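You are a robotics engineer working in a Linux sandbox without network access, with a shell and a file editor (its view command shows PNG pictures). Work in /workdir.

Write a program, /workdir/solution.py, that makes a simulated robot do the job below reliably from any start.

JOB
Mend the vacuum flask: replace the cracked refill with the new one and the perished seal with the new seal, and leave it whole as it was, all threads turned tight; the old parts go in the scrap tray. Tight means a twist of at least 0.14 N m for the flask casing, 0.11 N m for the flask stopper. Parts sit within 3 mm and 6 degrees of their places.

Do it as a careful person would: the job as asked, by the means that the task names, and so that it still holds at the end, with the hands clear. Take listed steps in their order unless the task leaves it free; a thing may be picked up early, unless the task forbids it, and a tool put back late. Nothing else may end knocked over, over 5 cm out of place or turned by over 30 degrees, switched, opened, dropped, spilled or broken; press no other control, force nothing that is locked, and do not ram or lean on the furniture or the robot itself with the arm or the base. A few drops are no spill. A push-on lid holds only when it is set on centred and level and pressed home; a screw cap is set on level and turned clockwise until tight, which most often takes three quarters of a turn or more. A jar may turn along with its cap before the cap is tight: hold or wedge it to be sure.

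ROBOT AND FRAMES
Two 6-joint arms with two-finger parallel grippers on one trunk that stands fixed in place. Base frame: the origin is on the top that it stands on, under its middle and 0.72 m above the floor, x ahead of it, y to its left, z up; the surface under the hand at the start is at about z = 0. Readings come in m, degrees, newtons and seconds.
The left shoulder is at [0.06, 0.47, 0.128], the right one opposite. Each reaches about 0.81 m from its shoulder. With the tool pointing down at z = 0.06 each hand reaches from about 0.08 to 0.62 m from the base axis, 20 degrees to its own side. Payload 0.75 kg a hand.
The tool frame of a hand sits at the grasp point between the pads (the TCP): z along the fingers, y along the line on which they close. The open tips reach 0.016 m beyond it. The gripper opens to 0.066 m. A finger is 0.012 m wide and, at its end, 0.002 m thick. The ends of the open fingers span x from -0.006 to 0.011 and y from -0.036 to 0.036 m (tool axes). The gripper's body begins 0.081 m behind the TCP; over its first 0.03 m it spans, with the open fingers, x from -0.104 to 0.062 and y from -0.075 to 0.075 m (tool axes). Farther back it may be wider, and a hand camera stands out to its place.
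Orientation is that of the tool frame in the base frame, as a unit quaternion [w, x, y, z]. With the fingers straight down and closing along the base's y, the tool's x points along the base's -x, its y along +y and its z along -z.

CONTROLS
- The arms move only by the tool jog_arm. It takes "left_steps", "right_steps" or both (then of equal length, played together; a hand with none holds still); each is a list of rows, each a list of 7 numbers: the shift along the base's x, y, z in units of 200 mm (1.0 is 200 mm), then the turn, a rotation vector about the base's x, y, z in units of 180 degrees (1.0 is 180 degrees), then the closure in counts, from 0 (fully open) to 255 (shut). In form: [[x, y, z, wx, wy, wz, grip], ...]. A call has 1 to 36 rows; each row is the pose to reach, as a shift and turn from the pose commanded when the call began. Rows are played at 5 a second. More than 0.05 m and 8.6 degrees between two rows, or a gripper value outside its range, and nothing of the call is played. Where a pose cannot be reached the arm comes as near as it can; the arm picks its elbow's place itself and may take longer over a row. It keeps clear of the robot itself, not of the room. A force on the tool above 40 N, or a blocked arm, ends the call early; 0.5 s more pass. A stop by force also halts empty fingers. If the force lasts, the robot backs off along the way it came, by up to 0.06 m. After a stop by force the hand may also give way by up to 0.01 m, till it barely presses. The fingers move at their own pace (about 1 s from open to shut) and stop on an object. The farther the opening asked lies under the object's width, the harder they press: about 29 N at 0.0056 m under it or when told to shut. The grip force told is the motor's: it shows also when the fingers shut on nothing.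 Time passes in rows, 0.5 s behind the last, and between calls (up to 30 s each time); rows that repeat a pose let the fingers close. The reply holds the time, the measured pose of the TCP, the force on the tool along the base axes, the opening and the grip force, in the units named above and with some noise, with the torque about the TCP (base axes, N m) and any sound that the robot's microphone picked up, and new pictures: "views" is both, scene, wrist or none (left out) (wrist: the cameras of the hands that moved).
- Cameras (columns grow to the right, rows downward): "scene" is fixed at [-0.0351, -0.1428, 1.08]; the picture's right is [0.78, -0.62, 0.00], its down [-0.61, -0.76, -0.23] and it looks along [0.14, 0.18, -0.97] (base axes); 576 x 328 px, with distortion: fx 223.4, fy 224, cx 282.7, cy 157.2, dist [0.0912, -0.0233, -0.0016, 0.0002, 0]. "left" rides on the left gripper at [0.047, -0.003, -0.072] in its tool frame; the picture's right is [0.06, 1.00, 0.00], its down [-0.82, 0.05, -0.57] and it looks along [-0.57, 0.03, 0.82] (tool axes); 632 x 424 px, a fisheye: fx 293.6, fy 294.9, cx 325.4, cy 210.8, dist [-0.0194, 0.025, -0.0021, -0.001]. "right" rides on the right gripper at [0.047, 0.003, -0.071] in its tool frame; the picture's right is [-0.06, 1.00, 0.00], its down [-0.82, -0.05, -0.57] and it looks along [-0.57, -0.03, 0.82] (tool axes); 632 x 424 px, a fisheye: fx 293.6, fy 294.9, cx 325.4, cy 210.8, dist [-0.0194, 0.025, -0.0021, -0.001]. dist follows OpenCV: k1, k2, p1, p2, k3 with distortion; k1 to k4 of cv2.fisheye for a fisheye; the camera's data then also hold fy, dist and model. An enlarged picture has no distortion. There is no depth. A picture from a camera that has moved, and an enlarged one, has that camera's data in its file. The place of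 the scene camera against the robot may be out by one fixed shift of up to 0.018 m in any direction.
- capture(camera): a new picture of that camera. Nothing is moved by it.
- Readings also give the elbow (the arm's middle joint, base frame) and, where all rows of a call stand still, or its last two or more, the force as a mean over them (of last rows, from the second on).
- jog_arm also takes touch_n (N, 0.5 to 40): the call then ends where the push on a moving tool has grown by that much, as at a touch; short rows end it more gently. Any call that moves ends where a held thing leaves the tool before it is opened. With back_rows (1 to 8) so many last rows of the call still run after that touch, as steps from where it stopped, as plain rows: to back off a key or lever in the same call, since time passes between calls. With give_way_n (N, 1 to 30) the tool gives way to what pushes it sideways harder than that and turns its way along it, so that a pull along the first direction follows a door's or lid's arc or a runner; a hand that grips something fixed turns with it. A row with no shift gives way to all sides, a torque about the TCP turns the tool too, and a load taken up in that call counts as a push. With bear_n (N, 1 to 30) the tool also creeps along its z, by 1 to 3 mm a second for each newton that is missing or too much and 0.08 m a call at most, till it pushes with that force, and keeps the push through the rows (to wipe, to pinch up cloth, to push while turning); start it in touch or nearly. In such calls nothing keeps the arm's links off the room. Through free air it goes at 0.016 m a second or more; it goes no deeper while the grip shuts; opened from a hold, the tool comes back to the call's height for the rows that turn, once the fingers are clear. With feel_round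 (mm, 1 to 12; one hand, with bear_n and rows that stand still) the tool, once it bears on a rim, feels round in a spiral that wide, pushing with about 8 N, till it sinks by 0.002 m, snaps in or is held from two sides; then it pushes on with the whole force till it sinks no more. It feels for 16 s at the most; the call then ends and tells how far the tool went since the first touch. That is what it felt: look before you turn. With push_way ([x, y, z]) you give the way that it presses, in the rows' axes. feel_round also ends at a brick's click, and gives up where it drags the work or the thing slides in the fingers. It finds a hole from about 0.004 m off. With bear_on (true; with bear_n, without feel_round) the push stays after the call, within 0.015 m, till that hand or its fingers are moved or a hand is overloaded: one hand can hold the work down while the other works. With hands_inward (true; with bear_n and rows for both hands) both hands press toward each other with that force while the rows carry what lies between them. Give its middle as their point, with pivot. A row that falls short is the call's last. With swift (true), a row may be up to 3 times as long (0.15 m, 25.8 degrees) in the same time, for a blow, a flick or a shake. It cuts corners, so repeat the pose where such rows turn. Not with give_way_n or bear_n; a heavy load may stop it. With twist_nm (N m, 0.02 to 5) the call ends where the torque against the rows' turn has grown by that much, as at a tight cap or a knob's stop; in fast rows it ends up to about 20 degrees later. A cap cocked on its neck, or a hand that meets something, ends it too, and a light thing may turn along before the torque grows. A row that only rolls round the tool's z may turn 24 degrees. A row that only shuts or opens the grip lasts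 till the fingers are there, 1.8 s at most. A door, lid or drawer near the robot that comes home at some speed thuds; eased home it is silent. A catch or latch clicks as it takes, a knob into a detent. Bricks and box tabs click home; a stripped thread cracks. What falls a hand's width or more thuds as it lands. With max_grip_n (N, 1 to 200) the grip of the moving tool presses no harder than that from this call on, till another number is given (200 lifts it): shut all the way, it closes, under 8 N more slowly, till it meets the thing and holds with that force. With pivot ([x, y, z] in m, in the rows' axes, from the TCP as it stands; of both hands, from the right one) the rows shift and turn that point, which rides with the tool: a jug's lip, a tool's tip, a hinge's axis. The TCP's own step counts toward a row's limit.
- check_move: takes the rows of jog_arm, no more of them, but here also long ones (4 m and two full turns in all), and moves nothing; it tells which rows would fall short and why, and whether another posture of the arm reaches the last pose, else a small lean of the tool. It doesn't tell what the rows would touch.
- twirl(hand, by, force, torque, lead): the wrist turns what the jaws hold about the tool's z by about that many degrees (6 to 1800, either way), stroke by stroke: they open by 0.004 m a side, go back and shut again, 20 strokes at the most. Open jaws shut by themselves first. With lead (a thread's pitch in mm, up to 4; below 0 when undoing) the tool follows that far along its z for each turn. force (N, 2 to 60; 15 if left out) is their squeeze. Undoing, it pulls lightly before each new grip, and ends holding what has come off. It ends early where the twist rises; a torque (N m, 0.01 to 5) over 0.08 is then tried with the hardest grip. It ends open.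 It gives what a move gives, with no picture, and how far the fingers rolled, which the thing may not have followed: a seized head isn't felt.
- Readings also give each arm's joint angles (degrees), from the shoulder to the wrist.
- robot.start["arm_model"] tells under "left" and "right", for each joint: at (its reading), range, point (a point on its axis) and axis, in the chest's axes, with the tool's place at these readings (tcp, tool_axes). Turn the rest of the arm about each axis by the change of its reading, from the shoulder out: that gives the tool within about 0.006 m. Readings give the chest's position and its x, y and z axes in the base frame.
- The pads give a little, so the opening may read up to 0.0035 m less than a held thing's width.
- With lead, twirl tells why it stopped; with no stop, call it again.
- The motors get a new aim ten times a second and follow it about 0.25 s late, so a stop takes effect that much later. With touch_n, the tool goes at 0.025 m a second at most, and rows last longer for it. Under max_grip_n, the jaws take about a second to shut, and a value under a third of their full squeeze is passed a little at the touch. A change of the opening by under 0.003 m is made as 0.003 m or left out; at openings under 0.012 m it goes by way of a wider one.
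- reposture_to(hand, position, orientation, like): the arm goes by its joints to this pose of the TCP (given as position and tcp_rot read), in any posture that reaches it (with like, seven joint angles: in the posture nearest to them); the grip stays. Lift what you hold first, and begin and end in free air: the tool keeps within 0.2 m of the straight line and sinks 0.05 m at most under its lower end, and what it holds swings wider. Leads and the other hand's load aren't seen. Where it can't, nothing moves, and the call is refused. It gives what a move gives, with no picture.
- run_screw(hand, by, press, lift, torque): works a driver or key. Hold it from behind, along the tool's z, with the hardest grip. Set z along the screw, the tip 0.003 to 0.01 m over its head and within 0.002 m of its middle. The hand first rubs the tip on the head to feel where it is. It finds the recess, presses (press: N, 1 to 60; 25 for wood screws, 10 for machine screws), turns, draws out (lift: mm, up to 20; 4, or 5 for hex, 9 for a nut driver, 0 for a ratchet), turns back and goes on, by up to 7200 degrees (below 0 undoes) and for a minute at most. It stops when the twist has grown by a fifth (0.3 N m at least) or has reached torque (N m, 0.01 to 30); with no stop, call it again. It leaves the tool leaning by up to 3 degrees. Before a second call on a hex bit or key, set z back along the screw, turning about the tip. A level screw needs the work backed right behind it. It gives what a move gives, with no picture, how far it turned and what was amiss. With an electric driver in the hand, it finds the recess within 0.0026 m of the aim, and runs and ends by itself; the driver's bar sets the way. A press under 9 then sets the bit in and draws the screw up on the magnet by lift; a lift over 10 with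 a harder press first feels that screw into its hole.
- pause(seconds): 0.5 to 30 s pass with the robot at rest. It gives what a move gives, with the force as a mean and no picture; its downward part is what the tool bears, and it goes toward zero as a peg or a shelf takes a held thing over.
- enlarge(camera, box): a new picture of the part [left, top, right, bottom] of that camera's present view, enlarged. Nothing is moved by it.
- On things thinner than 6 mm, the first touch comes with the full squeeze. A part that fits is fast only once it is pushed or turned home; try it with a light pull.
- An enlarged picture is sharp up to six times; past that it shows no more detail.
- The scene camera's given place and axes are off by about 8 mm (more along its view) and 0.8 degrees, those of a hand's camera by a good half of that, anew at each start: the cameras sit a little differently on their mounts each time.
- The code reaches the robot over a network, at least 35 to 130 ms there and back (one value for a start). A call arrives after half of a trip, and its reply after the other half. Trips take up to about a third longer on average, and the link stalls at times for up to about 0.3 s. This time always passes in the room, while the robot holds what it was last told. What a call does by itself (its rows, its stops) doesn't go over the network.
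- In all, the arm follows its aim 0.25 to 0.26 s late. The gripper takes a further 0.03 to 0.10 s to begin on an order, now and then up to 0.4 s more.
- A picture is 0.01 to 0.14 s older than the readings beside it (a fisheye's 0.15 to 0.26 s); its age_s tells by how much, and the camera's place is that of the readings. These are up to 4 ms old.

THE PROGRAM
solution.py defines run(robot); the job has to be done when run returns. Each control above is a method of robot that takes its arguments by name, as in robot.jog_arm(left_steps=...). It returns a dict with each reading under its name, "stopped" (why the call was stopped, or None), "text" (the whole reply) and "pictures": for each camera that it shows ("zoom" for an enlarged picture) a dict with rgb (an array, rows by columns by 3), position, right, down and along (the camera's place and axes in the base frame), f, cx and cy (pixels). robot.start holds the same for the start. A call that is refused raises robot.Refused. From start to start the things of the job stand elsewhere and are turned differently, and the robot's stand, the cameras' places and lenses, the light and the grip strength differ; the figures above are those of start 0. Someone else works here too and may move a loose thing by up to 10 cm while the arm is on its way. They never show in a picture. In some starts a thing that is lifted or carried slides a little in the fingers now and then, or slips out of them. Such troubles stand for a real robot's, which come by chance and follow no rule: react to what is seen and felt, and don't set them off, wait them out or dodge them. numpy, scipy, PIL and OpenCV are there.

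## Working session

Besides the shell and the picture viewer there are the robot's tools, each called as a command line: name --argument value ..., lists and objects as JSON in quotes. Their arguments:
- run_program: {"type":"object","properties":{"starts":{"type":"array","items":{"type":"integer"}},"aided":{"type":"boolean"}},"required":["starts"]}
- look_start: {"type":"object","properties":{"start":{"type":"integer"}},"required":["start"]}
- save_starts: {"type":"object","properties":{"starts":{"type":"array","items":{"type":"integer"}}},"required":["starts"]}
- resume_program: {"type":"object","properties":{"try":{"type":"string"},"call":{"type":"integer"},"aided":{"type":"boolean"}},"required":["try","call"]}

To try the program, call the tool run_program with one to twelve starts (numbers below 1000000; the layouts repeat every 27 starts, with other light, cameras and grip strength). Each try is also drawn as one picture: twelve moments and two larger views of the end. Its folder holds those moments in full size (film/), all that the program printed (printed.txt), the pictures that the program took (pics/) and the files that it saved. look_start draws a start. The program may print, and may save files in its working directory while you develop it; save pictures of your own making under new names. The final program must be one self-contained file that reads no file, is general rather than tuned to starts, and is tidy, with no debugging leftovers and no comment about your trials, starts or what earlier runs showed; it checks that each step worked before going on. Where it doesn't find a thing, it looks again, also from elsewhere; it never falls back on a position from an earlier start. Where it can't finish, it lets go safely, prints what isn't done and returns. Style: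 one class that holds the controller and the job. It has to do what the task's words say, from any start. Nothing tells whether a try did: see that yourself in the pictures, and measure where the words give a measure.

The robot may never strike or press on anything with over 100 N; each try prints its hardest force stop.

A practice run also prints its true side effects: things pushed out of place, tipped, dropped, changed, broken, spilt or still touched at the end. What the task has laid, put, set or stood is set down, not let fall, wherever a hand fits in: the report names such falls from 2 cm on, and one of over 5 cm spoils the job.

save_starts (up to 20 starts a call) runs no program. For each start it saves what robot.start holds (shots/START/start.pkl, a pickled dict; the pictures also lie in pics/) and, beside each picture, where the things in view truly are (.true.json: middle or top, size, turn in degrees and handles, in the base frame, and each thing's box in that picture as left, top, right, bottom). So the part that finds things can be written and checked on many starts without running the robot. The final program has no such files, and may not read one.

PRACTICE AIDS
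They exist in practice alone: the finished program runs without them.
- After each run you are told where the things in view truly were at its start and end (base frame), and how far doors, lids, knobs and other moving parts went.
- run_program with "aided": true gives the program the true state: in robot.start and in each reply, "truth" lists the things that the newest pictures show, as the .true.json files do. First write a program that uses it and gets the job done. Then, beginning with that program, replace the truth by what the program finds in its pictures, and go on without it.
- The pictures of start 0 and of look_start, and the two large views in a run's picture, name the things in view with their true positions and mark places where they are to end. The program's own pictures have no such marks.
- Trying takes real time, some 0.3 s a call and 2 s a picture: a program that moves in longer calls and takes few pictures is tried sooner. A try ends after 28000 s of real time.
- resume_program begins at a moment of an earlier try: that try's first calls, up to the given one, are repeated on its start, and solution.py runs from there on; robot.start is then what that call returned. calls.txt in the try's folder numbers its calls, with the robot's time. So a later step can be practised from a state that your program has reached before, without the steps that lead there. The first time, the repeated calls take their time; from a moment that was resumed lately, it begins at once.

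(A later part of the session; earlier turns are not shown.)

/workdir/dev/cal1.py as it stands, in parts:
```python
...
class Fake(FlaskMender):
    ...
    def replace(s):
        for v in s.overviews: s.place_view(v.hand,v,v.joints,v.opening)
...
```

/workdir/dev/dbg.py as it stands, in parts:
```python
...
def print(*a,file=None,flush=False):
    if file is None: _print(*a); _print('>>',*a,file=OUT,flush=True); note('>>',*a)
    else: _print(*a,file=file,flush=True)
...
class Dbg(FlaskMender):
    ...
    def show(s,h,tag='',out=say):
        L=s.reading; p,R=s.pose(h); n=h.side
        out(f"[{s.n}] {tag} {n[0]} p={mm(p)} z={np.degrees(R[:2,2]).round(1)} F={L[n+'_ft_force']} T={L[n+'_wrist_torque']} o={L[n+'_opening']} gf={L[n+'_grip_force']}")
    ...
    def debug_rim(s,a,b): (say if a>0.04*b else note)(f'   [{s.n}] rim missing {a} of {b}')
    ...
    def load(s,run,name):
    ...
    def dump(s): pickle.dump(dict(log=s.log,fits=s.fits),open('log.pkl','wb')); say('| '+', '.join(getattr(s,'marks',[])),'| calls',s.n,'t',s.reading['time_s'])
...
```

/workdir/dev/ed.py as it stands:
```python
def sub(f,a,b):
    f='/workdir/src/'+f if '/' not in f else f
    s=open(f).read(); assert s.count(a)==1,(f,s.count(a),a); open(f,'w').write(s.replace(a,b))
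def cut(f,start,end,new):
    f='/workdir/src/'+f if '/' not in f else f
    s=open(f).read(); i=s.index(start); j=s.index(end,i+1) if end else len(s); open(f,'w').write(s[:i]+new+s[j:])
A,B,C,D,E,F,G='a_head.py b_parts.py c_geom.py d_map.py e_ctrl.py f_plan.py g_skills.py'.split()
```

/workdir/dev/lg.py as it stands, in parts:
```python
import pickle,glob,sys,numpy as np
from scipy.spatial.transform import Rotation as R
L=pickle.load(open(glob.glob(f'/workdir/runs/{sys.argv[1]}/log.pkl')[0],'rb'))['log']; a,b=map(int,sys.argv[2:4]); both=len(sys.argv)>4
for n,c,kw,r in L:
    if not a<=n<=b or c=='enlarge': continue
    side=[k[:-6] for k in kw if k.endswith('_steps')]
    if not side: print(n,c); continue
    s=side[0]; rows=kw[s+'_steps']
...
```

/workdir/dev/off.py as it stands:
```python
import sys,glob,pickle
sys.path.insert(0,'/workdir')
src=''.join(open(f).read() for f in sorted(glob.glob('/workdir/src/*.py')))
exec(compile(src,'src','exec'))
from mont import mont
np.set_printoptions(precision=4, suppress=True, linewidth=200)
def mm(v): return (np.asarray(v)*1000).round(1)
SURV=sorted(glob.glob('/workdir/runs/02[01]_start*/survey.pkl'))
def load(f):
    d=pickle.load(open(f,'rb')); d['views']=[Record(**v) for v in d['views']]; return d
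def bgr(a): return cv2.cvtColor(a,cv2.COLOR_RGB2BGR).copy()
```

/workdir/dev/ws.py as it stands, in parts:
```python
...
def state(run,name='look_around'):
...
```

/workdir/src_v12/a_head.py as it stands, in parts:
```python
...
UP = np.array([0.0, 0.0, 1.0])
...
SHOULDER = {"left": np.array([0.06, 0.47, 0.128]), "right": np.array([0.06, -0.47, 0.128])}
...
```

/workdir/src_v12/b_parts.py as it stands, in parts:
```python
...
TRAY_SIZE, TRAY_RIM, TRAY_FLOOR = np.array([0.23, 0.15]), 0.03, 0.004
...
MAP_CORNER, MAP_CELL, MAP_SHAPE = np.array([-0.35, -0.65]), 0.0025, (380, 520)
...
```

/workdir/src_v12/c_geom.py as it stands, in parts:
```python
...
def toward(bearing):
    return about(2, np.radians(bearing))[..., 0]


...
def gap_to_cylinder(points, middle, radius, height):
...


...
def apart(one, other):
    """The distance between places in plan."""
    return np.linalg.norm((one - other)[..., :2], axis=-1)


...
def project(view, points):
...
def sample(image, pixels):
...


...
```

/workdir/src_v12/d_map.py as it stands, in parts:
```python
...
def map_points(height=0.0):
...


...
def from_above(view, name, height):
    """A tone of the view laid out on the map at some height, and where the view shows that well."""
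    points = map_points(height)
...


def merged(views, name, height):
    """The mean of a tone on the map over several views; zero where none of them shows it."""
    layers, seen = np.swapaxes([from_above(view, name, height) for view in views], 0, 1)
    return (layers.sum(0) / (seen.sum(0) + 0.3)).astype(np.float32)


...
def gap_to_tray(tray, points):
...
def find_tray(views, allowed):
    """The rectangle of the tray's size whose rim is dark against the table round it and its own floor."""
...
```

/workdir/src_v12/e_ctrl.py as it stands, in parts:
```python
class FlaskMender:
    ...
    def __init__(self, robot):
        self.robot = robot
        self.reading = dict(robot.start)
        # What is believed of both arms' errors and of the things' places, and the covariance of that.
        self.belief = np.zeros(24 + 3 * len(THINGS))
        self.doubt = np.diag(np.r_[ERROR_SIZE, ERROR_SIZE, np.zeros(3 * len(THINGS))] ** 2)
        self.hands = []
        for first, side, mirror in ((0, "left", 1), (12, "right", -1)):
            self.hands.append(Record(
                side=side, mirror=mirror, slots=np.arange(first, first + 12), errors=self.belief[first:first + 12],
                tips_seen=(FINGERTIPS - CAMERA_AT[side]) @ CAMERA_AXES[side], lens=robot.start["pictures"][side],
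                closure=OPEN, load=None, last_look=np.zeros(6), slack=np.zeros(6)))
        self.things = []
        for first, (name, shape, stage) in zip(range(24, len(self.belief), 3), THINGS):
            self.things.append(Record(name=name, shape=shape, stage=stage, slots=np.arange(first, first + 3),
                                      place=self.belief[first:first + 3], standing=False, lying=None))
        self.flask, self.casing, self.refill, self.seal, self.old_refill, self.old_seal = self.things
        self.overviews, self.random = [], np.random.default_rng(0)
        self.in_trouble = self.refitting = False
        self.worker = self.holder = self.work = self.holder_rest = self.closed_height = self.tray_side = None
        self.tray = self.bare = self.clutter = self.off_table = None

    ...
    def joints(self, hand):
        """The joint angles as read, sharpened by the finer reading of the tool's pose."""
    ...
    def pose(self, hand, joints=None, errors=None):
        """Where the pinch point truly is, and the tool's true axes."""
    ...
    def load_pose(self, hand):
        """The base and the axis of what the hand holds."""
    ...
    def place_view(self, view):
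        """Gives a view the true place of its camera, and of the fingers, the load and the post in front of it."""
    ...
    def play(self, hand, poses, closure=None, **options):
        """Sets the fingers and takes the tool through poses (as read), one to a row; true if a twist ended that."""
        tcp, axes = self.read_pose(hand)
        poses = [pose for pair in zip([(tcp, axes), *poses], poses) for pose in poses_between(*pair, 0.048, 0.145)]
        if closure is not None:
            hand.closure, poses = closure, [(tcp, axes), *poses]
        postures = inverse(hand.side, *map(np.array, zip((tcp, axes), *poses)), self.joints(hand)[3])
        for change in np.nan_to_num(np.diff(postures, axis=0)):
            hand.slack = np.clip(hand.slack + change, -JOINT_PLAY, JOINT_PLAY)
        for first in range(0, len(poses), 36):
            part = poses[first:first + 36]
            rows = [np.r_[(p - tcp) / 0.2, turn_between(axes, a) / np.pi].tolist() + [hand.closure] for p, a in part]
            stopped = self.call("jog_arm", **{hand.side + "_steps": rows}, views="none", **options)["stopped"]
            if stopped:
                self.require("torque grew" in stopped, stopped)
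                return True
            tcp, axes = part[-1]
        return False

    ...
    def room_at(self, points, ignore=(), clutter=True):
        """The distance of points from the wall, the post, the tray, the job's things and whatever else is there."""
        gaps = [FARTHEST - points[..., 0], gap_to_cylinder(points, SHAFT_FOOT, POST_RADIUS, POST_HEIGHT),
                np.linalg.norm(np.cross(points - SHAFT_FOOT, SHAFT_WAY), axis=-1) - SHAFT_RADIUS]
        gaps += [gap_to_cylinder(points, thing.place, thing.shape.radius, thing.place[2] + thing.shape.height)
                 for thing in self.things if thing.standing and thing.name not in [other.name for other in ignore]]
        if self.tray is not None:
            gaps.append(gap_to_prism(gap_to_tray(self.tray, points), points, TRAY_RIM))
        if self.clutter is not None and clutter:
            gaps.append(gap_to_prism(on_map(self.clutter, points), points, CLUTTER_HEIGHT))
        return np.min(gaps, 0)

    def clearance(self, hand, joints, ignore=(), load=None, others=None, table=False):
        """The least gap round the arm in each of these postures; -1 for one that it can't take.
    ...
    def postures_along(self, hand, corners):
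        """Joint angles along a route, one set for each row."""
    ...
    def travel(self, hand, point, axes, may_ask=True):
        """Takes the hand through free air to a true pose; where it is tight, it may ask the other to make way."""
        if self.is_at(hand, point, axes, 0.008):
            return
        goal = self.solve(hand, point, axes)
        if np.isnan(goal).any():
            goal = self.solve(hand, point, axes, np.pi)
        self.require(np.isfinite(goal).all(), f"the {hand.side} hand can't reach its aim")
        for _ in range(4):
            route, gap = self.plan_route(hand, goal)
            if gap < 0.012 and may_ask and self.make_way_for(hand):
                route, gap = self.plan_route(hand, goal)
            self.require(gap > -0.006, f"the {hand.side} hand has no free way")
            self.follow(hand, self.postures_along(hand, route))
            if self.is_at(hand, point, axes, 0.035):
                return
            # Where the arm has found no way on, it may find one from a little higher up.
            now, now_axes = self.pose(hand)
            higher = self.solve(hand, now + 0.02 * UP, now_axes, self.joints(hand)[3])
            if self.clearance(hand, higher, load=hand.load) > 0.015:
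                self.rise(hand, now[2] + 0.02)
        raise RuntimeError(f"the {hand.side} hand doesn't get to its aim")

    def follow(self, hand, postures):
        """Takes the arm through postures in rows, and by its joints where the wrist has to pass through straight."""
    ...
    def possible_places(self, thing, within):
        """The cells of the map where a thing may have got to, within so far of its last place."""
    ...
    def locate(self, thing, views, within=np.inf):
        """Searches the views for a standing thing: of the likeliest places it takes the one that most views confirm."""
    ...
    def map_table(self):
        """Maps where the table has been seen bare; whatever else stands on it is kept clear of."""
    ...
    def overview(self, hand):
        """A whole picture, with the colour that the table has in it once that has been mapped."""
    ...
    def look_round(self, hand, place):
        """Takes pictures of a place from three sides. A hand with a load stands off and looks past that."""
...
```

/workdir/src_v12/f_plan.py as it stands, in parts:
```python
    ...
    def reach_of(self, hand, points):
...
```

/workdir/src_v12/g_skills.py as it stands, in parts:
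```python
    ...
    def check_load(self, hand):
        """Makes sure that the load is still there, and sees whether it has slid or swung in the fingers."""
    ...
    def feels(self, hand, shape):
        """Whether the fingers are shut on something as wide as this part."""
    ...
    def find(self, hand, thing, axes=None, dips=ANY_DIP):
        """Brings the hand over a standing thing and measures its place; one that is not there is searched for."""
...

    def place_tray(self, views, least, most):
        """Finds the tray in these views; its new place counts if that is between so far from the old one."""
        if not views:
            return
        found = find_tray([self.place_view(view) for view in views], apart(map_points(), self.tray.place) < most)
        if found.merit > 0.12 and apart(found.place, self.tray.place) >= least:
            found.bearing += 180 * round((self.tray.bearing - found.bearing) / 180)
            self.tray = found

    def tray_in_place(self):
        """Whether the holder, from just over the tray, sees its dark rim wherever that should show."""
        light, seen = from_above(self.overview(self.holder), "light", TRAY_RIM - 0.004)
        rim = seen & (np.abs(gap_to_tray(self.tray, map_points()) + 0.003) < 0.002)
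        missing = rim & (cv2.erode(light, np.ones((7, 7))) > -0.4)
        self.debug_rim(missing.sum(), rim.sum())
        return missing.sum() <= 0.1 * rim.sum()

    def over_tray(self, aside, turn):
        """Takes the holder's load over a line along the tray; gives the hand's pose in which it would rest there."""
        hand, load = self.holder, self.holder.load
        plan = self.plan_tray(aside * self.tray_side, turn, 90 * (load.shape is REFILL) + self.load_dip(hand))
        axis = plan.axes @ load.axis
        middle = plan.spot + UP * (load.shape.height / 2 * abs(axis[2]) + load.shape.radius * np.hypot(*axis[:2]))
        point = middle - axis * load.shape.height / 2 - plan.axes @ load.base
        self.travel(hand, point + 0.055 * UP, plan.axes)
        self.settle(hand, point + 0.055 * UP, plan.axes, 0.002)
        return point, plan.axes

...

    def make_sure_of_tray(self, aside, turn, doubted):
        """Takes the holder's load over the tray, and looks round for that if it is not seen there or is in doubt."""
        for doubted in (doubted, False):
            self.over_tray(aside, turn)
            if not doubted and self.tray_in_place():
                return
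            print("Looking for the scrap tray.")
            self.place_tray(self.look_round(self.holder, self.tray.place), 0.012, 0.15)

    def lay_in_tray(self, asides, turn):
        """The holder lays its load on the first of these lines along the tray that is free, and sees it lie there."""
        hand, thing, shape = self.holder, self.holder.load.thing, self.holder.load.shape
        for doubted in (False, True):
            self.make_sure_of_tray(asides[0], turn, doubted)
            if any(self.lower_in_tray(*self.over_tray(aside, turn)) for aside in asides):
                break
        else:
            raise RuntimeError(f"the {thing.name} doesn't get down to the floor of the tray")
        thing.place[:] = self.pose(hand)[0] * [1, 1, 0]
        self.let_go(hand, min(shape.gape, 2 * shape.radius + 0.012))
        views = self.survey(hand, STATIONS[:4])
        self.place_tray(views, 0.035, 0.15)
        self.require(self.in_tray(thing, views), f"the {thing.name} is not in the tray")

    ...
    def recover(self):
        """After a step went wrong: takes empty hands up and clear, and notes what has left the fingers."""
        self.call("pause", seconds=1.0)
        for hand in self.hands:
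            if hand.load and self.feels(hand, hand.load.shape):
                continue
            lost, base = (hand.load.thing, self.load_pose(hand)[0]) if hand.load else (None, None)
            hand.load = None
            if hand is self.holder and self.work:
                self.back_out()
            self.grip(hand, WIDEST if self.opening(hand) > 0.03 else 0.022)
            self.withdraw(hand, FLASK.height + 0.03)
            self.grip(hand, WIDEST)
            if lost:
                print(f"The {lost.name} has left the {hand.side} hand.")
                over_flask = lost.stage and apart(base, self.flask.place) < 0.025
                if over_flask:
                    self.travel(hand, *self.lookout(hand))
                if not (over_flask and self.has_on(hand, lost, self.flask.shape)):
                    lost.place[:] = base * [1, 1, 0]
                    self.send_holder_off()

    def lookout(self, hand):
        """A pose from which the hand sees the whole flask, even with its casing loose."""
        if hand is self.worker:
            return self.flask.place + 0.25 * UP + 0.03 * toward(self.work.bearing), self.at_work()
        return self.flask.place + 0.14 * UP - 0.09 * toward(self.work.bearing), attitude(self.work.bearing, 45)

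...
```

View /workdir/v/a.png

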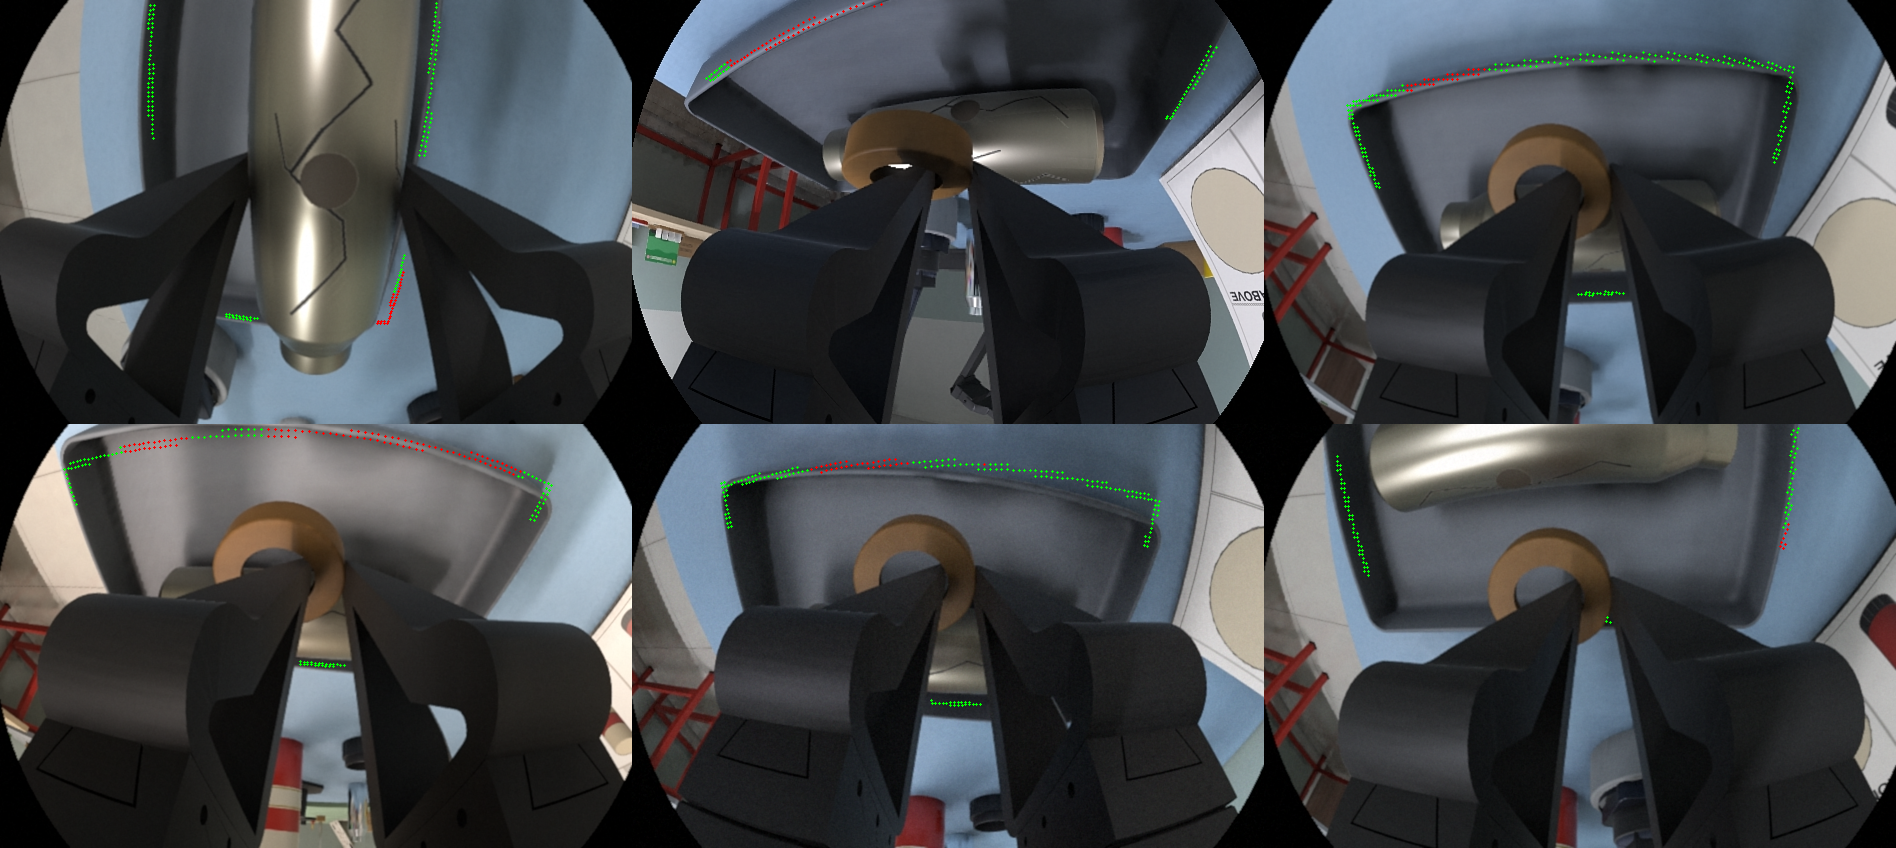

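```bash
cd /workdir/dev; cat > x48.py <<'EOF'
from ws import *
d=pickle.load(open(f'/workdir/runs/092_start469/log.pkl','rb'))
for n,c,kw,r in d['log']:
    if 335<n<412 and r.get('truth'):
        for t in r['truth']:
            if t['name'] in('cracked refill',): print(n,c,r['left_position'],r['left_opening'],t['centre'],t['yaw'],t['tilt'],t['foot_top_z'])
for f in d['fits']:
    if f['n'] in (369,382): print({k:v for k,v in f['truth']['scrap tray'].items()})
EOF
python3 x48.py | tail -22 | cut -c1-330; grep -n "tray merit\|pushed\|load l\|slid" ../runs/092_start469/more.txt | sed -n 1,30p | cut -c1-200
```

```text
20:[77] pushed True off [ 0.4  0.4 49.5] r p=[280.4 -94.7 134. ] z=[0.2 0.6] F=[0.6, 0.0, 5.9] T=[0.19, 0.13, 0.01] o=0.0602 gf=32.7
73:[288] pushed True off [ 0.3  0.  50.3] r p=[ 325.  -201.2  111.6] z=[0.8 2.7] F=[-0.6, -1.4, 0.8] T=[0.26, -0.29, -0.04] o=0.0602 gf=31.9
89:[352] pushed True off [-0.7  0.2  8.3] r p=[412.8 -73.4   6.3] z=[0.7 0. ] F=[-2.3, -3.1, 2.3] T=[0.17, -0.06, -0.02] o=0.0092 gf=32.7
91:   [357] tray merit 0.31 err [13.   0.5] 3.0
101:   [363] load l sees REFILL 0.84 0.81 off [ 1.1 -1.5 -1.3] tilt [-0.9  1.6] was [-0.  0.]
104:   [378] tray merit 0.31 err [13.   0.5] 3.0
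107:   [391] tray merit 0.31 err [13.   0.5] 3.0
108:[399] pushed False off [-0.2 -0.3  0.1] l p=[114.6 192.7  42.4] z=[-0.4 11.6] F=[0.1, 0.3, 1.0] T=[0.08, 0.04, 0.01] o=0.0433 gf=18.2
109:[403] pushed True off [-0.1 -0.3 28.2] l p=[114.6 192.6  38.4] z=[-0.7 11.4] F=[0.0, 0.2, 7.0] T=[-0.02, -0.04, 0.01] o=0.0396 gf=17.9
157:[459] pushed False off [-0.1 -0.3 -0.6] l p=[ 62.2 201.7  29.5] z=[28.6  1.2] F=[-0.3, 0.3, 2.4] T=[0.12, -0.02, 0.07] o=0.0111 gf=15.4
158:[468] pushed True off [ 0.4 -0.4 12.6] l p=[ 62.7 201.7  10.6] z=[28.9  1.3] F=[0.5, 1.2, 7.7] T=[-0.18, 0.24, -0.03] o=0.0111 gf=15.4
160:   [485] tray merit 0.31 err [13.   4.5] 3.0
181:   [534] load l sees REFILL 0.90 0.80 off [ 1.2 -0.6 -1.1] tilt [ 0.5 -0.8] was [0.1 0. ]
182:   [538] load l sees REFILL 0.92 0.83 off [-0.1 -0.1  0.3] tilt [-0.   0.4] was [-0.1  0.3]
183:[552] pushed True off [1.  0.3 3.3] r p=[276.1 -93.8 100. ] z=[ 1.2 -0.8] F=[-0.2, -1.6, 3.0] T=[0.12, -0.14, -0.05] o=0.0462 gf=19.6
200:[596] pushed True off [-0.4  0.1  1.7] r p=[ 260.6 -100.2  156.8] z=[0.3 0.2] F=[0.3, -1.8, 4.3] T=[0.18, -0.12, -0.04] o=0.0097 gf=14.9
206:[616] pushed True off [-0.2 -2.2  6.6] r p=[275.4 -97.8 161.7] z=[-0.1 -0.3] F=[-1.7, -3.7, 0.4] T=[0.08, -0.12, -0.01] o=0.0291 gf=0.3
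223:[654] pushed False off [ 0.4 -0.3 -4.6] r p=[276.3 -97.  246.1] z=[ 0.1 -0. ] F=[3.2, 5.5, 2.3] T=[-0.13, 0.1, 0.03] o=0.0602 gf=33.2
225:   [663] load l sees CASING 0.83 0.60 off [ 2.1 -1.5 -1.2] tilt [-0.3 -0.2] was [-0.2 -0.2]
226:   [669] load l sees CASING 0.93 1.00 off [-0.3  1.1  0.3] tilt [ 0.7 -0.8] was [0.1 0.3]
227:[675] pushed True off [-0.7  0.8  9.7] r p=[273.8 -92.5 146.7] z=[ 0.7 -0.9] F=[-1.3, -2.6, 1.0] T=[0.3, -0.29, 0.03] o=0.0602 gf=32.4
228:   [683] load l sees CASING 0.89 0.89 off [-0.  -0.7 -0.2] tilt [ 0.2 -0.1] was [-0.1 -0.2]
229:   [687] load l sees CASING 0.97 0.97 off [-0.2  0.3 -0.1] tilt [-0.1 -0.2] was [-0.  -0.1]
230:[695] pushed True off [ 0.9 -0.4  4.7] r p=[275.4 -94.2 141.8] z=[ 1.2 -0.7] F=[-1.0, -2.3, -0.2] T=[0.25, -0.2, 0.02] o=0.0602 gf=32.9
263:[820] pushed True off [ 0.1 -2.7  5.8] r p=[273.7 -97.7 202.8] z=[0.2 0.3] F=[-2.4, -4.1, -2.1] T=[0.1, -0.15, 0.01] o=0.0301 gf=0.5Traceback (most recent call last):
  File "/workdir/dev/x48.py", line 6, in <module>
    if t['name'] in('cracked refill',): print(n,c,r['left_position'],r['left_opening'],t['centre'],t['yaw'],t['tilt'],t['foot_top_z'])
                                                  ~^^^^^^^^^^^^^^^^^
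KeyError: 'left_position'
```

```bash
cd /workdir/dev; sed -i "s/r\['left_position'\],r\['left_opening'\]/r.get('left_opening')/" x48.py; python3 x48.py | tail -14 | cut -c1-200; python3 lg.py 092_start469 300 393 | grep " l p" | awk '{for(i=1;i<=NF;i++) if($i ~ /^o0/) printf "%s:%s ", $1, $i}'; echo; for r in ../runs/092_*; do grep "pushed True" $r/more.txt | grep "o=0.04" | head -1 | cut -c1-150; done
```

```text
400 jog_arm 0.0433 [0.108, 0.189, 0.033] -171.0 85 [-0.006, 0.072]
401 jog_arm 0.0396 [0.108, 0.189, 0.027] -176.0 90 [-0.005, 0.06]
402 jog_arm 0.0396 [0.108, 0.189, 0.027] -176.0 90 [-0.005, 0.06]
403 jog_arm 0.0396 [0.108, 0.189, 0.027] -176.0 90 [-0.005, 0.06]
404 pause 0.0396 [0.108, 0.189, 0.027] -176.0 90 [-0.005, 0.06]
405 jog_arm 0.0656 [0.112, 0.19, 0.028] -176.0 90 [-0.006, 0.061]
406 jog_arm 0.0656 [0.112, 0.19, 0.028] -176.0 90 [-0.006, 0.061]
407 jog_arm 0.0656 [0.112, 0.19, 0.028] -176.0 90 [-0.006, 0.061]
408 jog_arm 0.0656 [0.112, 0.19, 0.028] -176.0 90 [-0.006, 0.061]
409 jog_arm 0.0656 [0.112, 0.19, 0.028] -176.0 90 [-0.006, 0.061]
410 jog_arm 0.0656 [0.112, 0.19, 0.028] -176.0 90 [-0.006, 0.061]
411 jog_arm 0.0656 [0.112, 0.19, 0.028] -176.0 90 [-0.006, 0.061]
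{'name': 'scrap tray', 'centre': [0.082, 0.187, 0.015], 'size': [0.15, 0.23, 0.03], 'yaw': 0.0, 'tilt': 0, 'foot_top_z': [0.0, 0.03]}
{'name': 'scrap tray', 'centre': [0.082, 0.187, 0.015], 'size': [0.15, 0.23, 0.03], 'yaw': 0.0, 'tilt': 0, 'foot_top_z': [0.0, 0.03]}
300:o0.066 301:o0.066 302:o0.066 305:o0.066 306:o0.066 309:o0.066 310:o0.066 311:o0.066 312:o0.0462 313:o0.0462 324:o0.0462 326:o0.0462 328:o0.0462 359:o0.0462 360:o0.0462 361:o0.0462 364:o0.0462 366:o0.0462 367:o0.0462 370:o0.0462 373:o0.0459 376:o0.0459 379:o0.0457 380:o0.0457 383:o0.0433 386:o0.0433 389:o0.0433 392:o0.0433 393:o0.0433 
[381] pushed True off [ 0.4 -2.3 13.2] l p=[109.  154.8  22.6] z=[12.1 -2.4] F=[-0.6, -3.2, 1.7] T=[-0.13, -0.06, -0.03] o=0.0458 gf=18.0
[552] pushed True off [1.  0.3 3.3] r p=[276.1 -93.8 100. ] z=[ 1.2 -0.8] F=[-0.2, -1.6, 3.0] T=[0.12, -0.14, -0.05] o=0.0462 gf=19.6
[434] pushed True off [-0.3 -1.7 13.8] l p=[ 40.5 240.   22.6] z=[-9.5 -4.6] F=[0.0, -2.3, 2.4] T=[-0.17, 0.04, 0.06] o=0.0458 gf=18.9
[401] pushed True off [ 0.4  0.1 14. ] l p=[107.7 180.   24.1] z=[11.8 -0.8] F=[-0.6, -0.7, 0.1] T=[-0.13, 0.0, -0.06] o=0.0457 gf=17.5
[346] pushed True off [-0.5 -0.4 13.5] l p=[ 30.6 154.6  23.2] z=[11.3 -0.1] F=[0.6, 1.2, 1.3] T=[-0.14, 0.1, 0.02] o=0.0458 gf=18.5
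[394] pushed True off [-1.9  1.2 12.2] r p=[ -10.1 -225.1   22.3] z=[-10.5  -1.7] F=[-0.2, -1.4, 8.2] T=[0.11, -0.04, -0.02] o=0.0461 gf=19.2
[399] pushed True off [ 0.2 -1.8 11.9] l p=[ 80.4 198.1  22.3] z=[-9.  -0.9] F=[0.5, 0.4, 9.0] T=[-0.06, -0.05, -0.01] o=0.0458 gf=18.1
[406] pushed True off [ 0.  -1.3 11.6] l p=[141.4 159.3  21.9] z=[-10.1   0.6] F=[0.3, 1.0, 8.3] T=[-0.07, -0.02, -0.04] o=0.0458 gf=19.2
[344] pushed True off [ 0.  -1.2 12.9] l p=[141.7 216.2  22.4] z=[10. -6.] F=[0.8, -2.7, 0.3] T=[-0.24, -0.13, -0.06] o=0.0459 gf=17.4
[392] pushed True off [-0.2  0.7  8.5] r p=[ 113.  -245.3   18.1] z=[10.   2.6] F=[0.3, 0.4, 3.6] T=[0.22, -0.07, 0.06] o=0.0457 gf=17.2
[114] pushed True off [ 0.   1.  50.1] r p=[  99.7 -184.4   88.3] z=[-0.2  0.1] F=[-0.5, -1.1, 0.3] T=[0.31, 0.02, -0.01] o=0.0462 gf=18.1
```

```bash
cd /workdir/dev; cat > x49.py <<'EOF'
from ws import *
import re,os
data=[]
if not os.path.exists('/workdir/runs/rims.pkl'):
    for r in sorted(glob.glob('/workdir/runs/092_start*')):
        ns=[int(x) for x in re.findall(r'\[(\d+)\] rim missing',open(r+'/more.txt').read())]
        if not ns: continue
        F=pickle.load(open(r+'/log.pkl','rb'))['fits']; s=state(os.path.basename(r),'pull_old_seal')
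        data+=[(r[-3:],f,s.tray) for f in F if f['n'] in ns and f['name']=='over']
    pickle.dump(data,open('/workdir/runs/rims.pkl','wb'))
data=pickle.load(open('/workdir/runs/rims.pkl','rb'))
rng=np.random.default_rng(0); res={}
for run,f,tray in data:
    v=Record(**f['view']); light,seen=from_above(v,'light',TRAY_RIM-0.004); warm=from_above(v,'warm',TRAY_RIM-0.004)[0]
    t=f['truth']['scrap tray']
    cues={}
    for w in (7,9):
        K=np.ones((w,w)); dark=cv2.erode(light,K)<-0.4
        cues['dark%d'%w]=dark
        for th in (0.1,0.15,0.2):
            rangew=cv2.dilate(warm,K)-cv2.erode(np.where(seen,warm,1).astype(np.float32),K)
            cues['both%d_%.2f'%(w,th)]=dark|(rangew>th); cues['warm%d_%.2f'%(w,th)]=(rangew>th)
    trays=[tray]+[Record(place=tray.place+toward(rng.uniform(0,360))*rng.uniform(0.045,0.1),bearing=tray.bearing+rng.uniform(-20,20)) for _ in range(20)]
    rims=[seen&(np.abs(gap_to_tray(x,map_points())+0.003)<0.002) for x in trays]
    for k,c in cues.items(): res.setdefault(k,[]).append([(r&~c).sum()/max(1,r.sum()) for r in rims])
for k,x in res.items():
    x=np.array(x); print(k,'true:',np.sort(x[:,0])[::-1][:6].round(2),'moved pct 5/10/25/50',np.percentile(x[:,1:],[5,10,25,50]).round(2))
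EOF
python3 x49.py
```

```text
dark7 true: [0.48 0.47 0.45 0.44 0.2  0.18] moved pct 5/10/25/50 [0.   0.01 0.3  0.54]
both7_0.10 true: [0.47 0.44 0.21 0.18 0.17 0.13] moved pct 5/10/25/50 [0.   0.   0.25 0.49]
warm7_0.10 true: [1.   1.   0.89 0.67 0.63 0.56] moved pct 5/10/25/50 [0.2  0.36 0.57 0.76]
both7_0.15 true: [0.47 0.44 0.33 0.24 0.2  0.18] moved pct 5/10/25/50 [0.   0.   0.27 0.5 ]
warm7_0.15 true: [1.   1.   1.   1.   1.   0.97] moved pct 5/10/25/50 [0.37 0.49 0.67 0.84]
both7_0.20 true: [0.47 0.47 0.45 0.44 0.2  0.18] moved pct 5/10/25/50 [0.   0.   0.28 0.51]
warm7_0.20 true: [1. 1. 1. 1. 1. 1.] moved pct 5/10/25/50 [0.49 0.6  0.76 0.9 ]
dark9 true: [0.45 0.44 0.42 0.39 0.15 0.15] moved pct 5/10/25/50 [0.   0.   0.22 0.48]
both9_0.10 true: [0.45 0.42 0.18 0.13 0.1  0.05] moved pct 5/10/25/50 [0.   0.   0.18 0.41]
warm9_0.10 true: [1.   1.   0.56 0.39 0.38 0.36] moved pct 5/10/25/50 [0.06 0.23 0.46 0.66]
both9_0.15 true: [0.45 0.42 0.22 0.21 0.15 0.15] moved pct 5/10/25/50 [0.   0.   0.19 0.42]
warm9_0.15 true: [1.   1.   1.   0.97 0.94 0.94] moved pct 5/10/25/50 [0.21 0.38 0.55 0.76]
both9_0.20 true: [0.45 0.42 0.42 0.39 0.15 0.15] moved pct 5/10/25/50 [0.   0.   0.2  0.43]
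warm9_0.20 true: [1. 1. 1. 1. 1. 1.] moved pct 5/10/25/50 [0.37 0.47 0.66 0.85]
```

```bash
cd /workdir/dev; cat > x50.py <<'EOF'
from ws import *
data=pickle.load(open('/workdir/runs/rims.pkl','rb'))
rng=np.random.default_rng(0); res={}; ims=[]
for run,f,tray in data:
    v=Record(**f['view']); light,seen=from_above(v,'light',TRAY_RIM-0.004)
    pts=map_points(TRAY_RIM-0.004)
    col=np.log(sample(cv2.GaussianBlur(v.rgb.astype(np.float32),(0,0),1.5),project(v,pts))+4)
    inner=cv2.erode(seen.astype(np.uint8),np.ones((3,3)))>0
    grad=cv2.morphologyEx(col,cv2.MORPH_GRADIENT,np.ones((3,3))).max(-1)*inner
    cues={}
    for w in (5,7,9):
        K=np.ones((w,w))
        for th in (0.15,0.2,0.25,0.3): cues['edge%d_%.2f'%(w,th)]=cv2.dilate(grad,K)>th
    trays=[tray]+[Record(place=tray.place+toward(rng.uniform(0,360))*rng.uniform(0.045,0.1),bearing=tray.bearing+rng.uniform(-20,20)) for _ in range(20)]
    well=cv2.erode(seen.astype(np.uint8),np.ones((5,5)))>0
    for nm,m in (('seen',seen),('well',well)):
        rims=[m&(np.abs(gap_to_tray(x,map_points())+0.003)<0.002) for x in trays]
        for k,c in cues.items(): res.setdefault(k+nm,[]).append([(r&~c).sum()/r.sum() if r.sum()>30 else np.nan for r in rims])
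    c=np.rint((tray.place[:2]-MAP_CORNER)/MAP_CELL).astype(int); ims.append(np.clip(grad*400+30*seen,0,255).astype(np.uint8)[c[0]-70:c[0]+70,c[1]-70:c[1]+70])
for k,x in res.items():
    x=np.array(x); print(k,'true:',np.sort(x[:,0])[::-1][:6].round(2),'moved pct 5/10/25/50',np.nanpercentile(x[:,1:],[5,10,25,50]).round(2))
cv2.imwrite('/workdir/v/a.png',np.vstack([np.hstack(ims[i:i+9]) for i in range(0,27,9)]))
EOF
python3 x50.py
```

```text
edge5_0.15seen true: [0.18 0.17 0.17 0.1  0.09 0.05] moved pct 5/10/25/50 [0.01 0.1  0.25 0.45]
edge5_0.20seen true: [0.34 0.2  0.19 0.17 0.11 0.1 ] moved pct 5/10/25/50 [0.06 0.13 0.31 0.52]
edge5_0.25seen true: [0.35 0.29 0.28 0.24 0.2  0.2 ] moved pct 5/10/25/50 [0.11 0.18 0.38 0.58]
edge5_0.30seen true: [0.38 0.36 0.33 0.31 0.24 0.21] moved pct 5/10/25/50 [0.16 0.22 0.43 0.62]
edge7_0.15seen true: [0.15 0.13 0.08 0.08 0.02 0.01] moved pct 5/10/25/50 [0.   0.03 0.16 0.37]
edge7_0.20seen true: [0.33 0.15 0.09 0.08 0.06 0.03] moved pct 5/10/25/50 [0.01 0.06 0.22 0.43]
edge7_0.25seen true: [0.34 0.15 0.15 0.14 0.1  0.09] moved pct 5/10/25/50 [0.04 0.09 0.27 0.48]
edge7_0.30seen true: [0.35 0.19 0.18 0.18 0.16 0.14] moved pct 5/10/25/50 [0.07 0.14 0.32 0.53]
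edge9_0.15seen true: [0.14 0.09 0.08 0.05 0.01 0.01] moved pct 5/10/25/50 [0.   0.   0.09 0.29]
edge9_0.20seen true: [0.31 0.14 0.08 0.08 0.01 0.01] moved pct 5/10/25/50 [0.   0.02 0.14 0.36]
edge9_0.25seen true: [0.32 0.14 0.13 0.08 0.03 0.02] moved pct 5/10/25/50 [0.   0.04 0.17 0.4 ]
edge9_0.30seen true: [0.33 0.17 0.15 0.15 0.1  0.08] moved pct 5/10/25/50 [0.01 0.07 0.23 0.45]
edge5_0.15well true: [0.18 0.13 0.06 0.04 0.03 0.02] moved pct 5/10/25/50 [0.   0.05 0.21 0.44]
edge5_0.20well true: [0.18 0.17 0.13 0.12 0.08 0.07] moved pct 5/10/25/50 [0.03 0.11 0.28 0.5 ]
edge5_0.25well true: [0.27 0.27 0.24 0.18 0.17 0.14] moved pct 5/10/25/50 [0.07 0.15 0.34 0.56]
edge5_0.30well true: [0.36 0.34 0.3  0.25 0.24 0.2 ] moved pct 5/10/25/50 [0.13 0.19 0.4  0.6 ]
edge7_0.15well true: [0.17 0.07 0.05 0.   0.   0.  ] moved pct 5/10/25/50 [0.   0.01 0.12 0.35]
edge7_0.20well true: [0.17 0.11 0.07 0.06 0.03 0.01] moved pct 5/10/25/50 [0.   0.03 0.18 0.41]
edge7_0.25well true: [0.17 0.16 0.15 0.11 0.11 0.07] moved pct 5/10/25/50 [0.   0.07 0.24 0.46]
edge7_0.30well true: [0.2  0.19 0.19 0.19 0.17 0.15] moved pct 5/10/25/50 [0.03 0.1  0.28 0.5 ]
edge9_0.15well true: [0.15 0.07 0.01 0.   0.   0.  ] moved pct 5/10/25/50 [0.   0.   0.06 0.27]
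edge9_0.20well true: [0.15 0.11 0.07 0.05 0.   0.  ] moved pct 5/10/25/50 [0.   0.   0.1  0.33]
edge9_0.25well true: [0.15 0.14 0.11 0.05 0.04 0.03] moved pct 5/10/25/50 [0.   0.01 0.14 0.38]
edge9_0.30well true: [0.18 0.16 0.16 0.11 0.1  0.1 ] moved pct 5/10/25/50 [0.   0.03 0.18 0.41]
```

View /workdir/v/a.png

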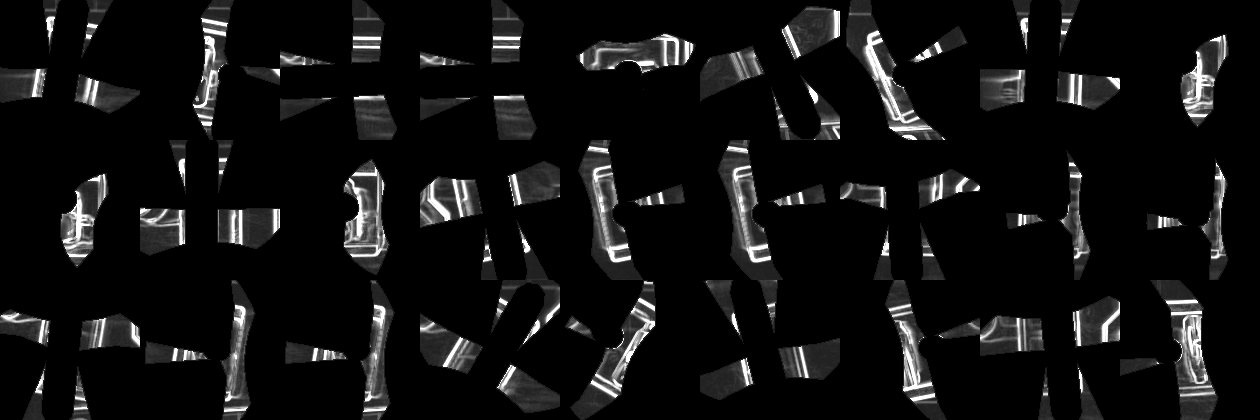

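```bash
cd /workdir; cat > /tmp/e.py <<'EOF'
from ed import *
cut(G,'    def place_tray(self, views, least, most):','    def over_tray(','''    def place_tray(self, views, least, most):
        """Whether the views show the tray; its new place counts if that is between so far from the old one."""
        if not views:
            return False
        found = find_tray([self.place_view(view) for view in views], apart(map_points(), self.tray.place) < most)
        if found.merit > 0.12 and apart(found.place, self.tray.place) >= least:
            found.bearing += 180 * round((self.tray.bearing - found.bearing) / 180)
            self.tray = found
        return found.merit > 0.12

    def tray_in_place(self):
        """Whether the holder, from just over the tray, sees an edge wherever the rim should show."""
        near_edge, seen = edges_from_above(self.overview(self.holder), TRAY_RIM - 0.004)
        rim = seen & (np.abs(gap_to_tray(self.tray, map_points()) + 0.003) < 0.002)
        self.debug_rim((rim & ~near_edge).sum(), rim.sum())
        return (rim & near_edge).sum() >= 0.8 * rim.sum()

''')
cut(G,'    def make_sure_of_tray(','    def lay_in_tray(','''    def make_sure_of_tray(self, aside, turn, doubted):
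        """Takes the holder's load over the tray, and looks round for that if it is not seen there or is in doubt."""
        self.over_tray(aside, turn)
        if doubted or not self.tray_in_place():
            print("Looking for the scrap tray.")
            self.place_tray(self.look_round(self.holder, self.tray.place), 0.012, 0.15)

''')
sub(D,'''def merged(views, name, height):''','''def edges_from_above(view, height):
    """The cells of the map near which the view shows an edge at some height, and where it shows that well."""
    seen = from_above(view, "light", height)[1].astype(np.uint8)
    colour = sample(cv2.GaussianBlur(view.rgb.astype(np.float32), (0, 0), 1.5), project(view, map_points(height)))
    steps = cv2.morphologyEx(np.log(colour + 4), cv2.MORPH_GRADIENT, np.ones((3, 3))).max(-1)
    near_edge = cv2.dilate(steps * cv2.erode(seen, np.ones((3, 3))), np.ones((5, 5))) > 0.2
    return near_edge, cv2.erode(seen, np.ones((5, 5))) > 0


def merged(views, name, height):''')
# obstacles
sub(E,'self.overviews, self.random = [], np.random.default_rng(0)','self.overviews, self.obstacles, self.random = [], [], np.random.default_rng(0)')
sub(E,'''        if self.tray is not None:
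            gaps.append(''','''        gaps += [gap_to_cylinder(points, top, 0.05, top[2]) for top in self.obstacles]
        if self.tray is not None:
            gaps.append(''')
sub(E,'''            self.follow(hand, self.postures_along(hand, route))
''','''            try:
                self.follow(hand, self.postures_along(hand, route))
            except RuntimeError as stop:
                # Whatever stops the hand where all seemed free is kept clear of for the rest of the step.
                if "force" in str(stop) and self.clearance(hand, self.joints(hand), load=hand.load) > 0.012:
                    self.obstacles.append((self.load_pose(hand) if hand.load else self.pose(hand))[0] + 0.015 * UP)
                raise
''')
sub(G,'''                step()
                return True
''','''                step()
                self.obstacles.clear()
                return True
''')
sub(G,'''            if hand.load and self.feels(hand, hand.load.shape):
                continue
''','''            if hand.load and self.feels(hand, hand.load.shape):
                if hand.load.thing is not self.flask or hand is self.worker:
                    self.check_load(hand)
                continue
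''')
EOF
grep -n "def gap_to_cylinder" -A4 src/c_geom.py; grep -n "def match_held" -A32 src/c_geom.py
```

```text
66:def gap_to_cylinder(points, middle, radius, height):
67-    return gap_to_prism(np.linalg.norm(points[..., :2] - middle[:2], axis=-1) - radius, points, height)
68-
69-
70-def risk_of(gap):
262:def match_held(view, shape, point, axes, base, axis):
263-    """Fits a part in the fingers, however it has slid between the pads and swung about them.
264-
265-    The pinch is at that point with those axes; the part's base and axis were last seen so in the tool's axes.
266-    """
267-    image, guesses = smoothed(view.rgb, 1.2), []
268-    reach, above = 0.004 if shape.aside.any() else 0.6 * shape.radius, shape.height + base @ axis
269-    moves = grid(np.linspace(-reach, reach, 25), np.arange(-0.01, 0.01, 0.001)).reshape(-1, 3)[:, :2]
270-    for swing in axes @ about(1, np.radians(np.r_[-96:-30:4, -30:30:2, 30:97:4])):
271-        way = swing @ axis
272-        shifts = moves @ [np.cross(axes[:, 1], way), way]
273-        for slide in np.arange(min(0, shape.grip + base @ axis) + 0.005, max(above, 0.006), 0.02):
274-            start = point + swing @ base - slide * way
275-            points, tangents = outline(view, shape, start, way, 32)
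276-            if len(points) > 10:
277-                pixels, step = project(view, points + shifts[:, None]), 2 * edge_frames(view, points, tangents)[1]
278-                contrast = np.linalg.norm(sample(image, pixels + step) - sample(image, pixels - step), axis=-1)
279-                merit = (np.minimum(contrast, 0.2) - 0.06) @ np.where(np.abs(tangents @ way) < 0.5, 1, 0.3)
280-                guesses.append((-merit.max(), start + shifts[merit.argmax()], way))
281-    guesses = [(0, point + axes @ base, axes @ axis), *sorted(guesses, key=lambda guess: guess[0])[:30]]
282-    fits = [match(view, shape, start, way, loosely(0.001, 0.7)) for _, start, way in guesses]
283-    for fit in fits:
284-        fit.merit = fit.share + fit.rim_share - 10 * abs((fit.base - point) @ np.cross(axes[:, 1], fit.axis))
285-    fits[0].merit += 0.15
286-    return max(fits, key=lambda fit: fit.merit)
287-
288-
289-def loosely(metres, degrees):
290-    """The doubt of a pose that is known to about so much."""
291-    return np.diag([metres] * 3 + [np.radians(degrees)] * 3) ** 2
292-
293-
294-def find_fingertips(view, opening):
```

```bash
cd /workdir; python3 - <<'EOF'
s=open('/tmp/e.py').read()
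s=s.replace('''"""Whether the views show the tray; its new place counts if that is between so far from the old one."""
        if not views:
            return False''','''"""Finds the tray in these views; its new place counts if that is between so far from the old one."""
        if not views:
            return''').replace("        return found.merit > 0.12\n","")
i=s.index("cut(G,'    def make_sure_of_tray('"); j=s.index("sub(D,'''def merged")
s=s[:i]+'''cut(G,'    def make_sure_of_tray(','    def lay_in_tray(','')
sub(G,"""            self.make_sure_of_tray(asides[0], turn, doubted)
""","""            self.over_tray(asides[0], turn)
            if doubted or not self.tray_in_place():
                print("Looking for the scrap tray.")
                self.place_tray(self.look_round(hand, self.tray.place), 0.012, 0.15)
""")
'''+s[j:]
s=s.replace("if hand.load.thing is not self.flask or hand is self.worker:","if hand is self.worker:")
s+='''
sub(E,"""        reach = np.min([apart(points, shoulder) for shoulder in SHOULDER.values()], 0)
""","""        takers = [self.worker] if thing is self.refill or thing is self.seal else self.hands
        reach = np.min([self.reach_of(hand, points) for hand in takers], 0)
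""")
sub(E,"self.possible_places(thing, within), 3):","self.possible_places(thing, within), 6):")
sub(E,"""        self.map_table()
        self.locate(self.seal""","""        self.map_table()
        self.holder, self.worker = sorted(self.hands, key=lambda hand: self.reach_of(hand, self.tray.place))
        self.locate(self.seal""")
sub(G,"""        self.holder, self.worker = sorted(self.hands, key=lambda hand: self.reach_of(hand, self.tray.place))

    def grip_flask(self):
""","""
    def grip_flask(self):
        # The new refill mirrors what is round it, so from afar something else may have been taken for it.
        for thing in (self.flask, self.refill):
            self.find(self.worker, thing)
""")
'''
open('/tmp/e.py','w').write(s)
EOF
cd dev; python3 -c "exec(open('/tmp/e.py').read())"; grep -n "def grip_flask" -A10 ../src/g_skills.py; grep -n "def possible_places" -A8 ../src/e_ctrl.py; grep -n "if s.worker" dbg.py
```

```text
412:    def grip_flask(self):
413-        # The new refill mirrors what is round it, so from afar something else may have been taken for it.
414-        for thing in (self.flask, self.refill):
415-            self.find(self.worker, thing)
416-        self.arrange()
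417-        self.take_from_side(FOOT_HOLD, self.flask)
418-        self.closed_height = self.casing_height()
419-
420-    def pull_casing(self):
421-        """Tries whether light pulls lift the casing from the foot; the worker then carries it."""
422-        hand, holder, flask = self.worker, self.holder, self.flask
440:    def possible_places(self, thing, within):
441-        """The cells of the map where a thing may have got to, within so far of its last place."""
442-        points = map_points(0.01)
443-        takers = [self.worker] if thing is self.refill or thing is self.seal else self.hands
444-        reach = np.min([self.reach_of(hand, points) for hand in takers], 0)
445-        allowed = (self.room_at(points) > 0.5 * thing.shape.radius) & (ring_mean(self.bare, 0.035, 0.06) > 0.4)
446-        return allowed & (reach > 0.11) & (reach < 0.6) & (apart(points, thing.place) < within)
447-
448-    def in_tray(self, thing, views):
64:        if s.worker: s.fits.append(dict(name='over',n=s.n,view=plain(v),truth=dict(s.truth))); cv2.imwrite(f'snap{s.n:03d}.jpg',cv2.cvtColor(v.rgb,cv2.COLOR_RGB2BGR))
```

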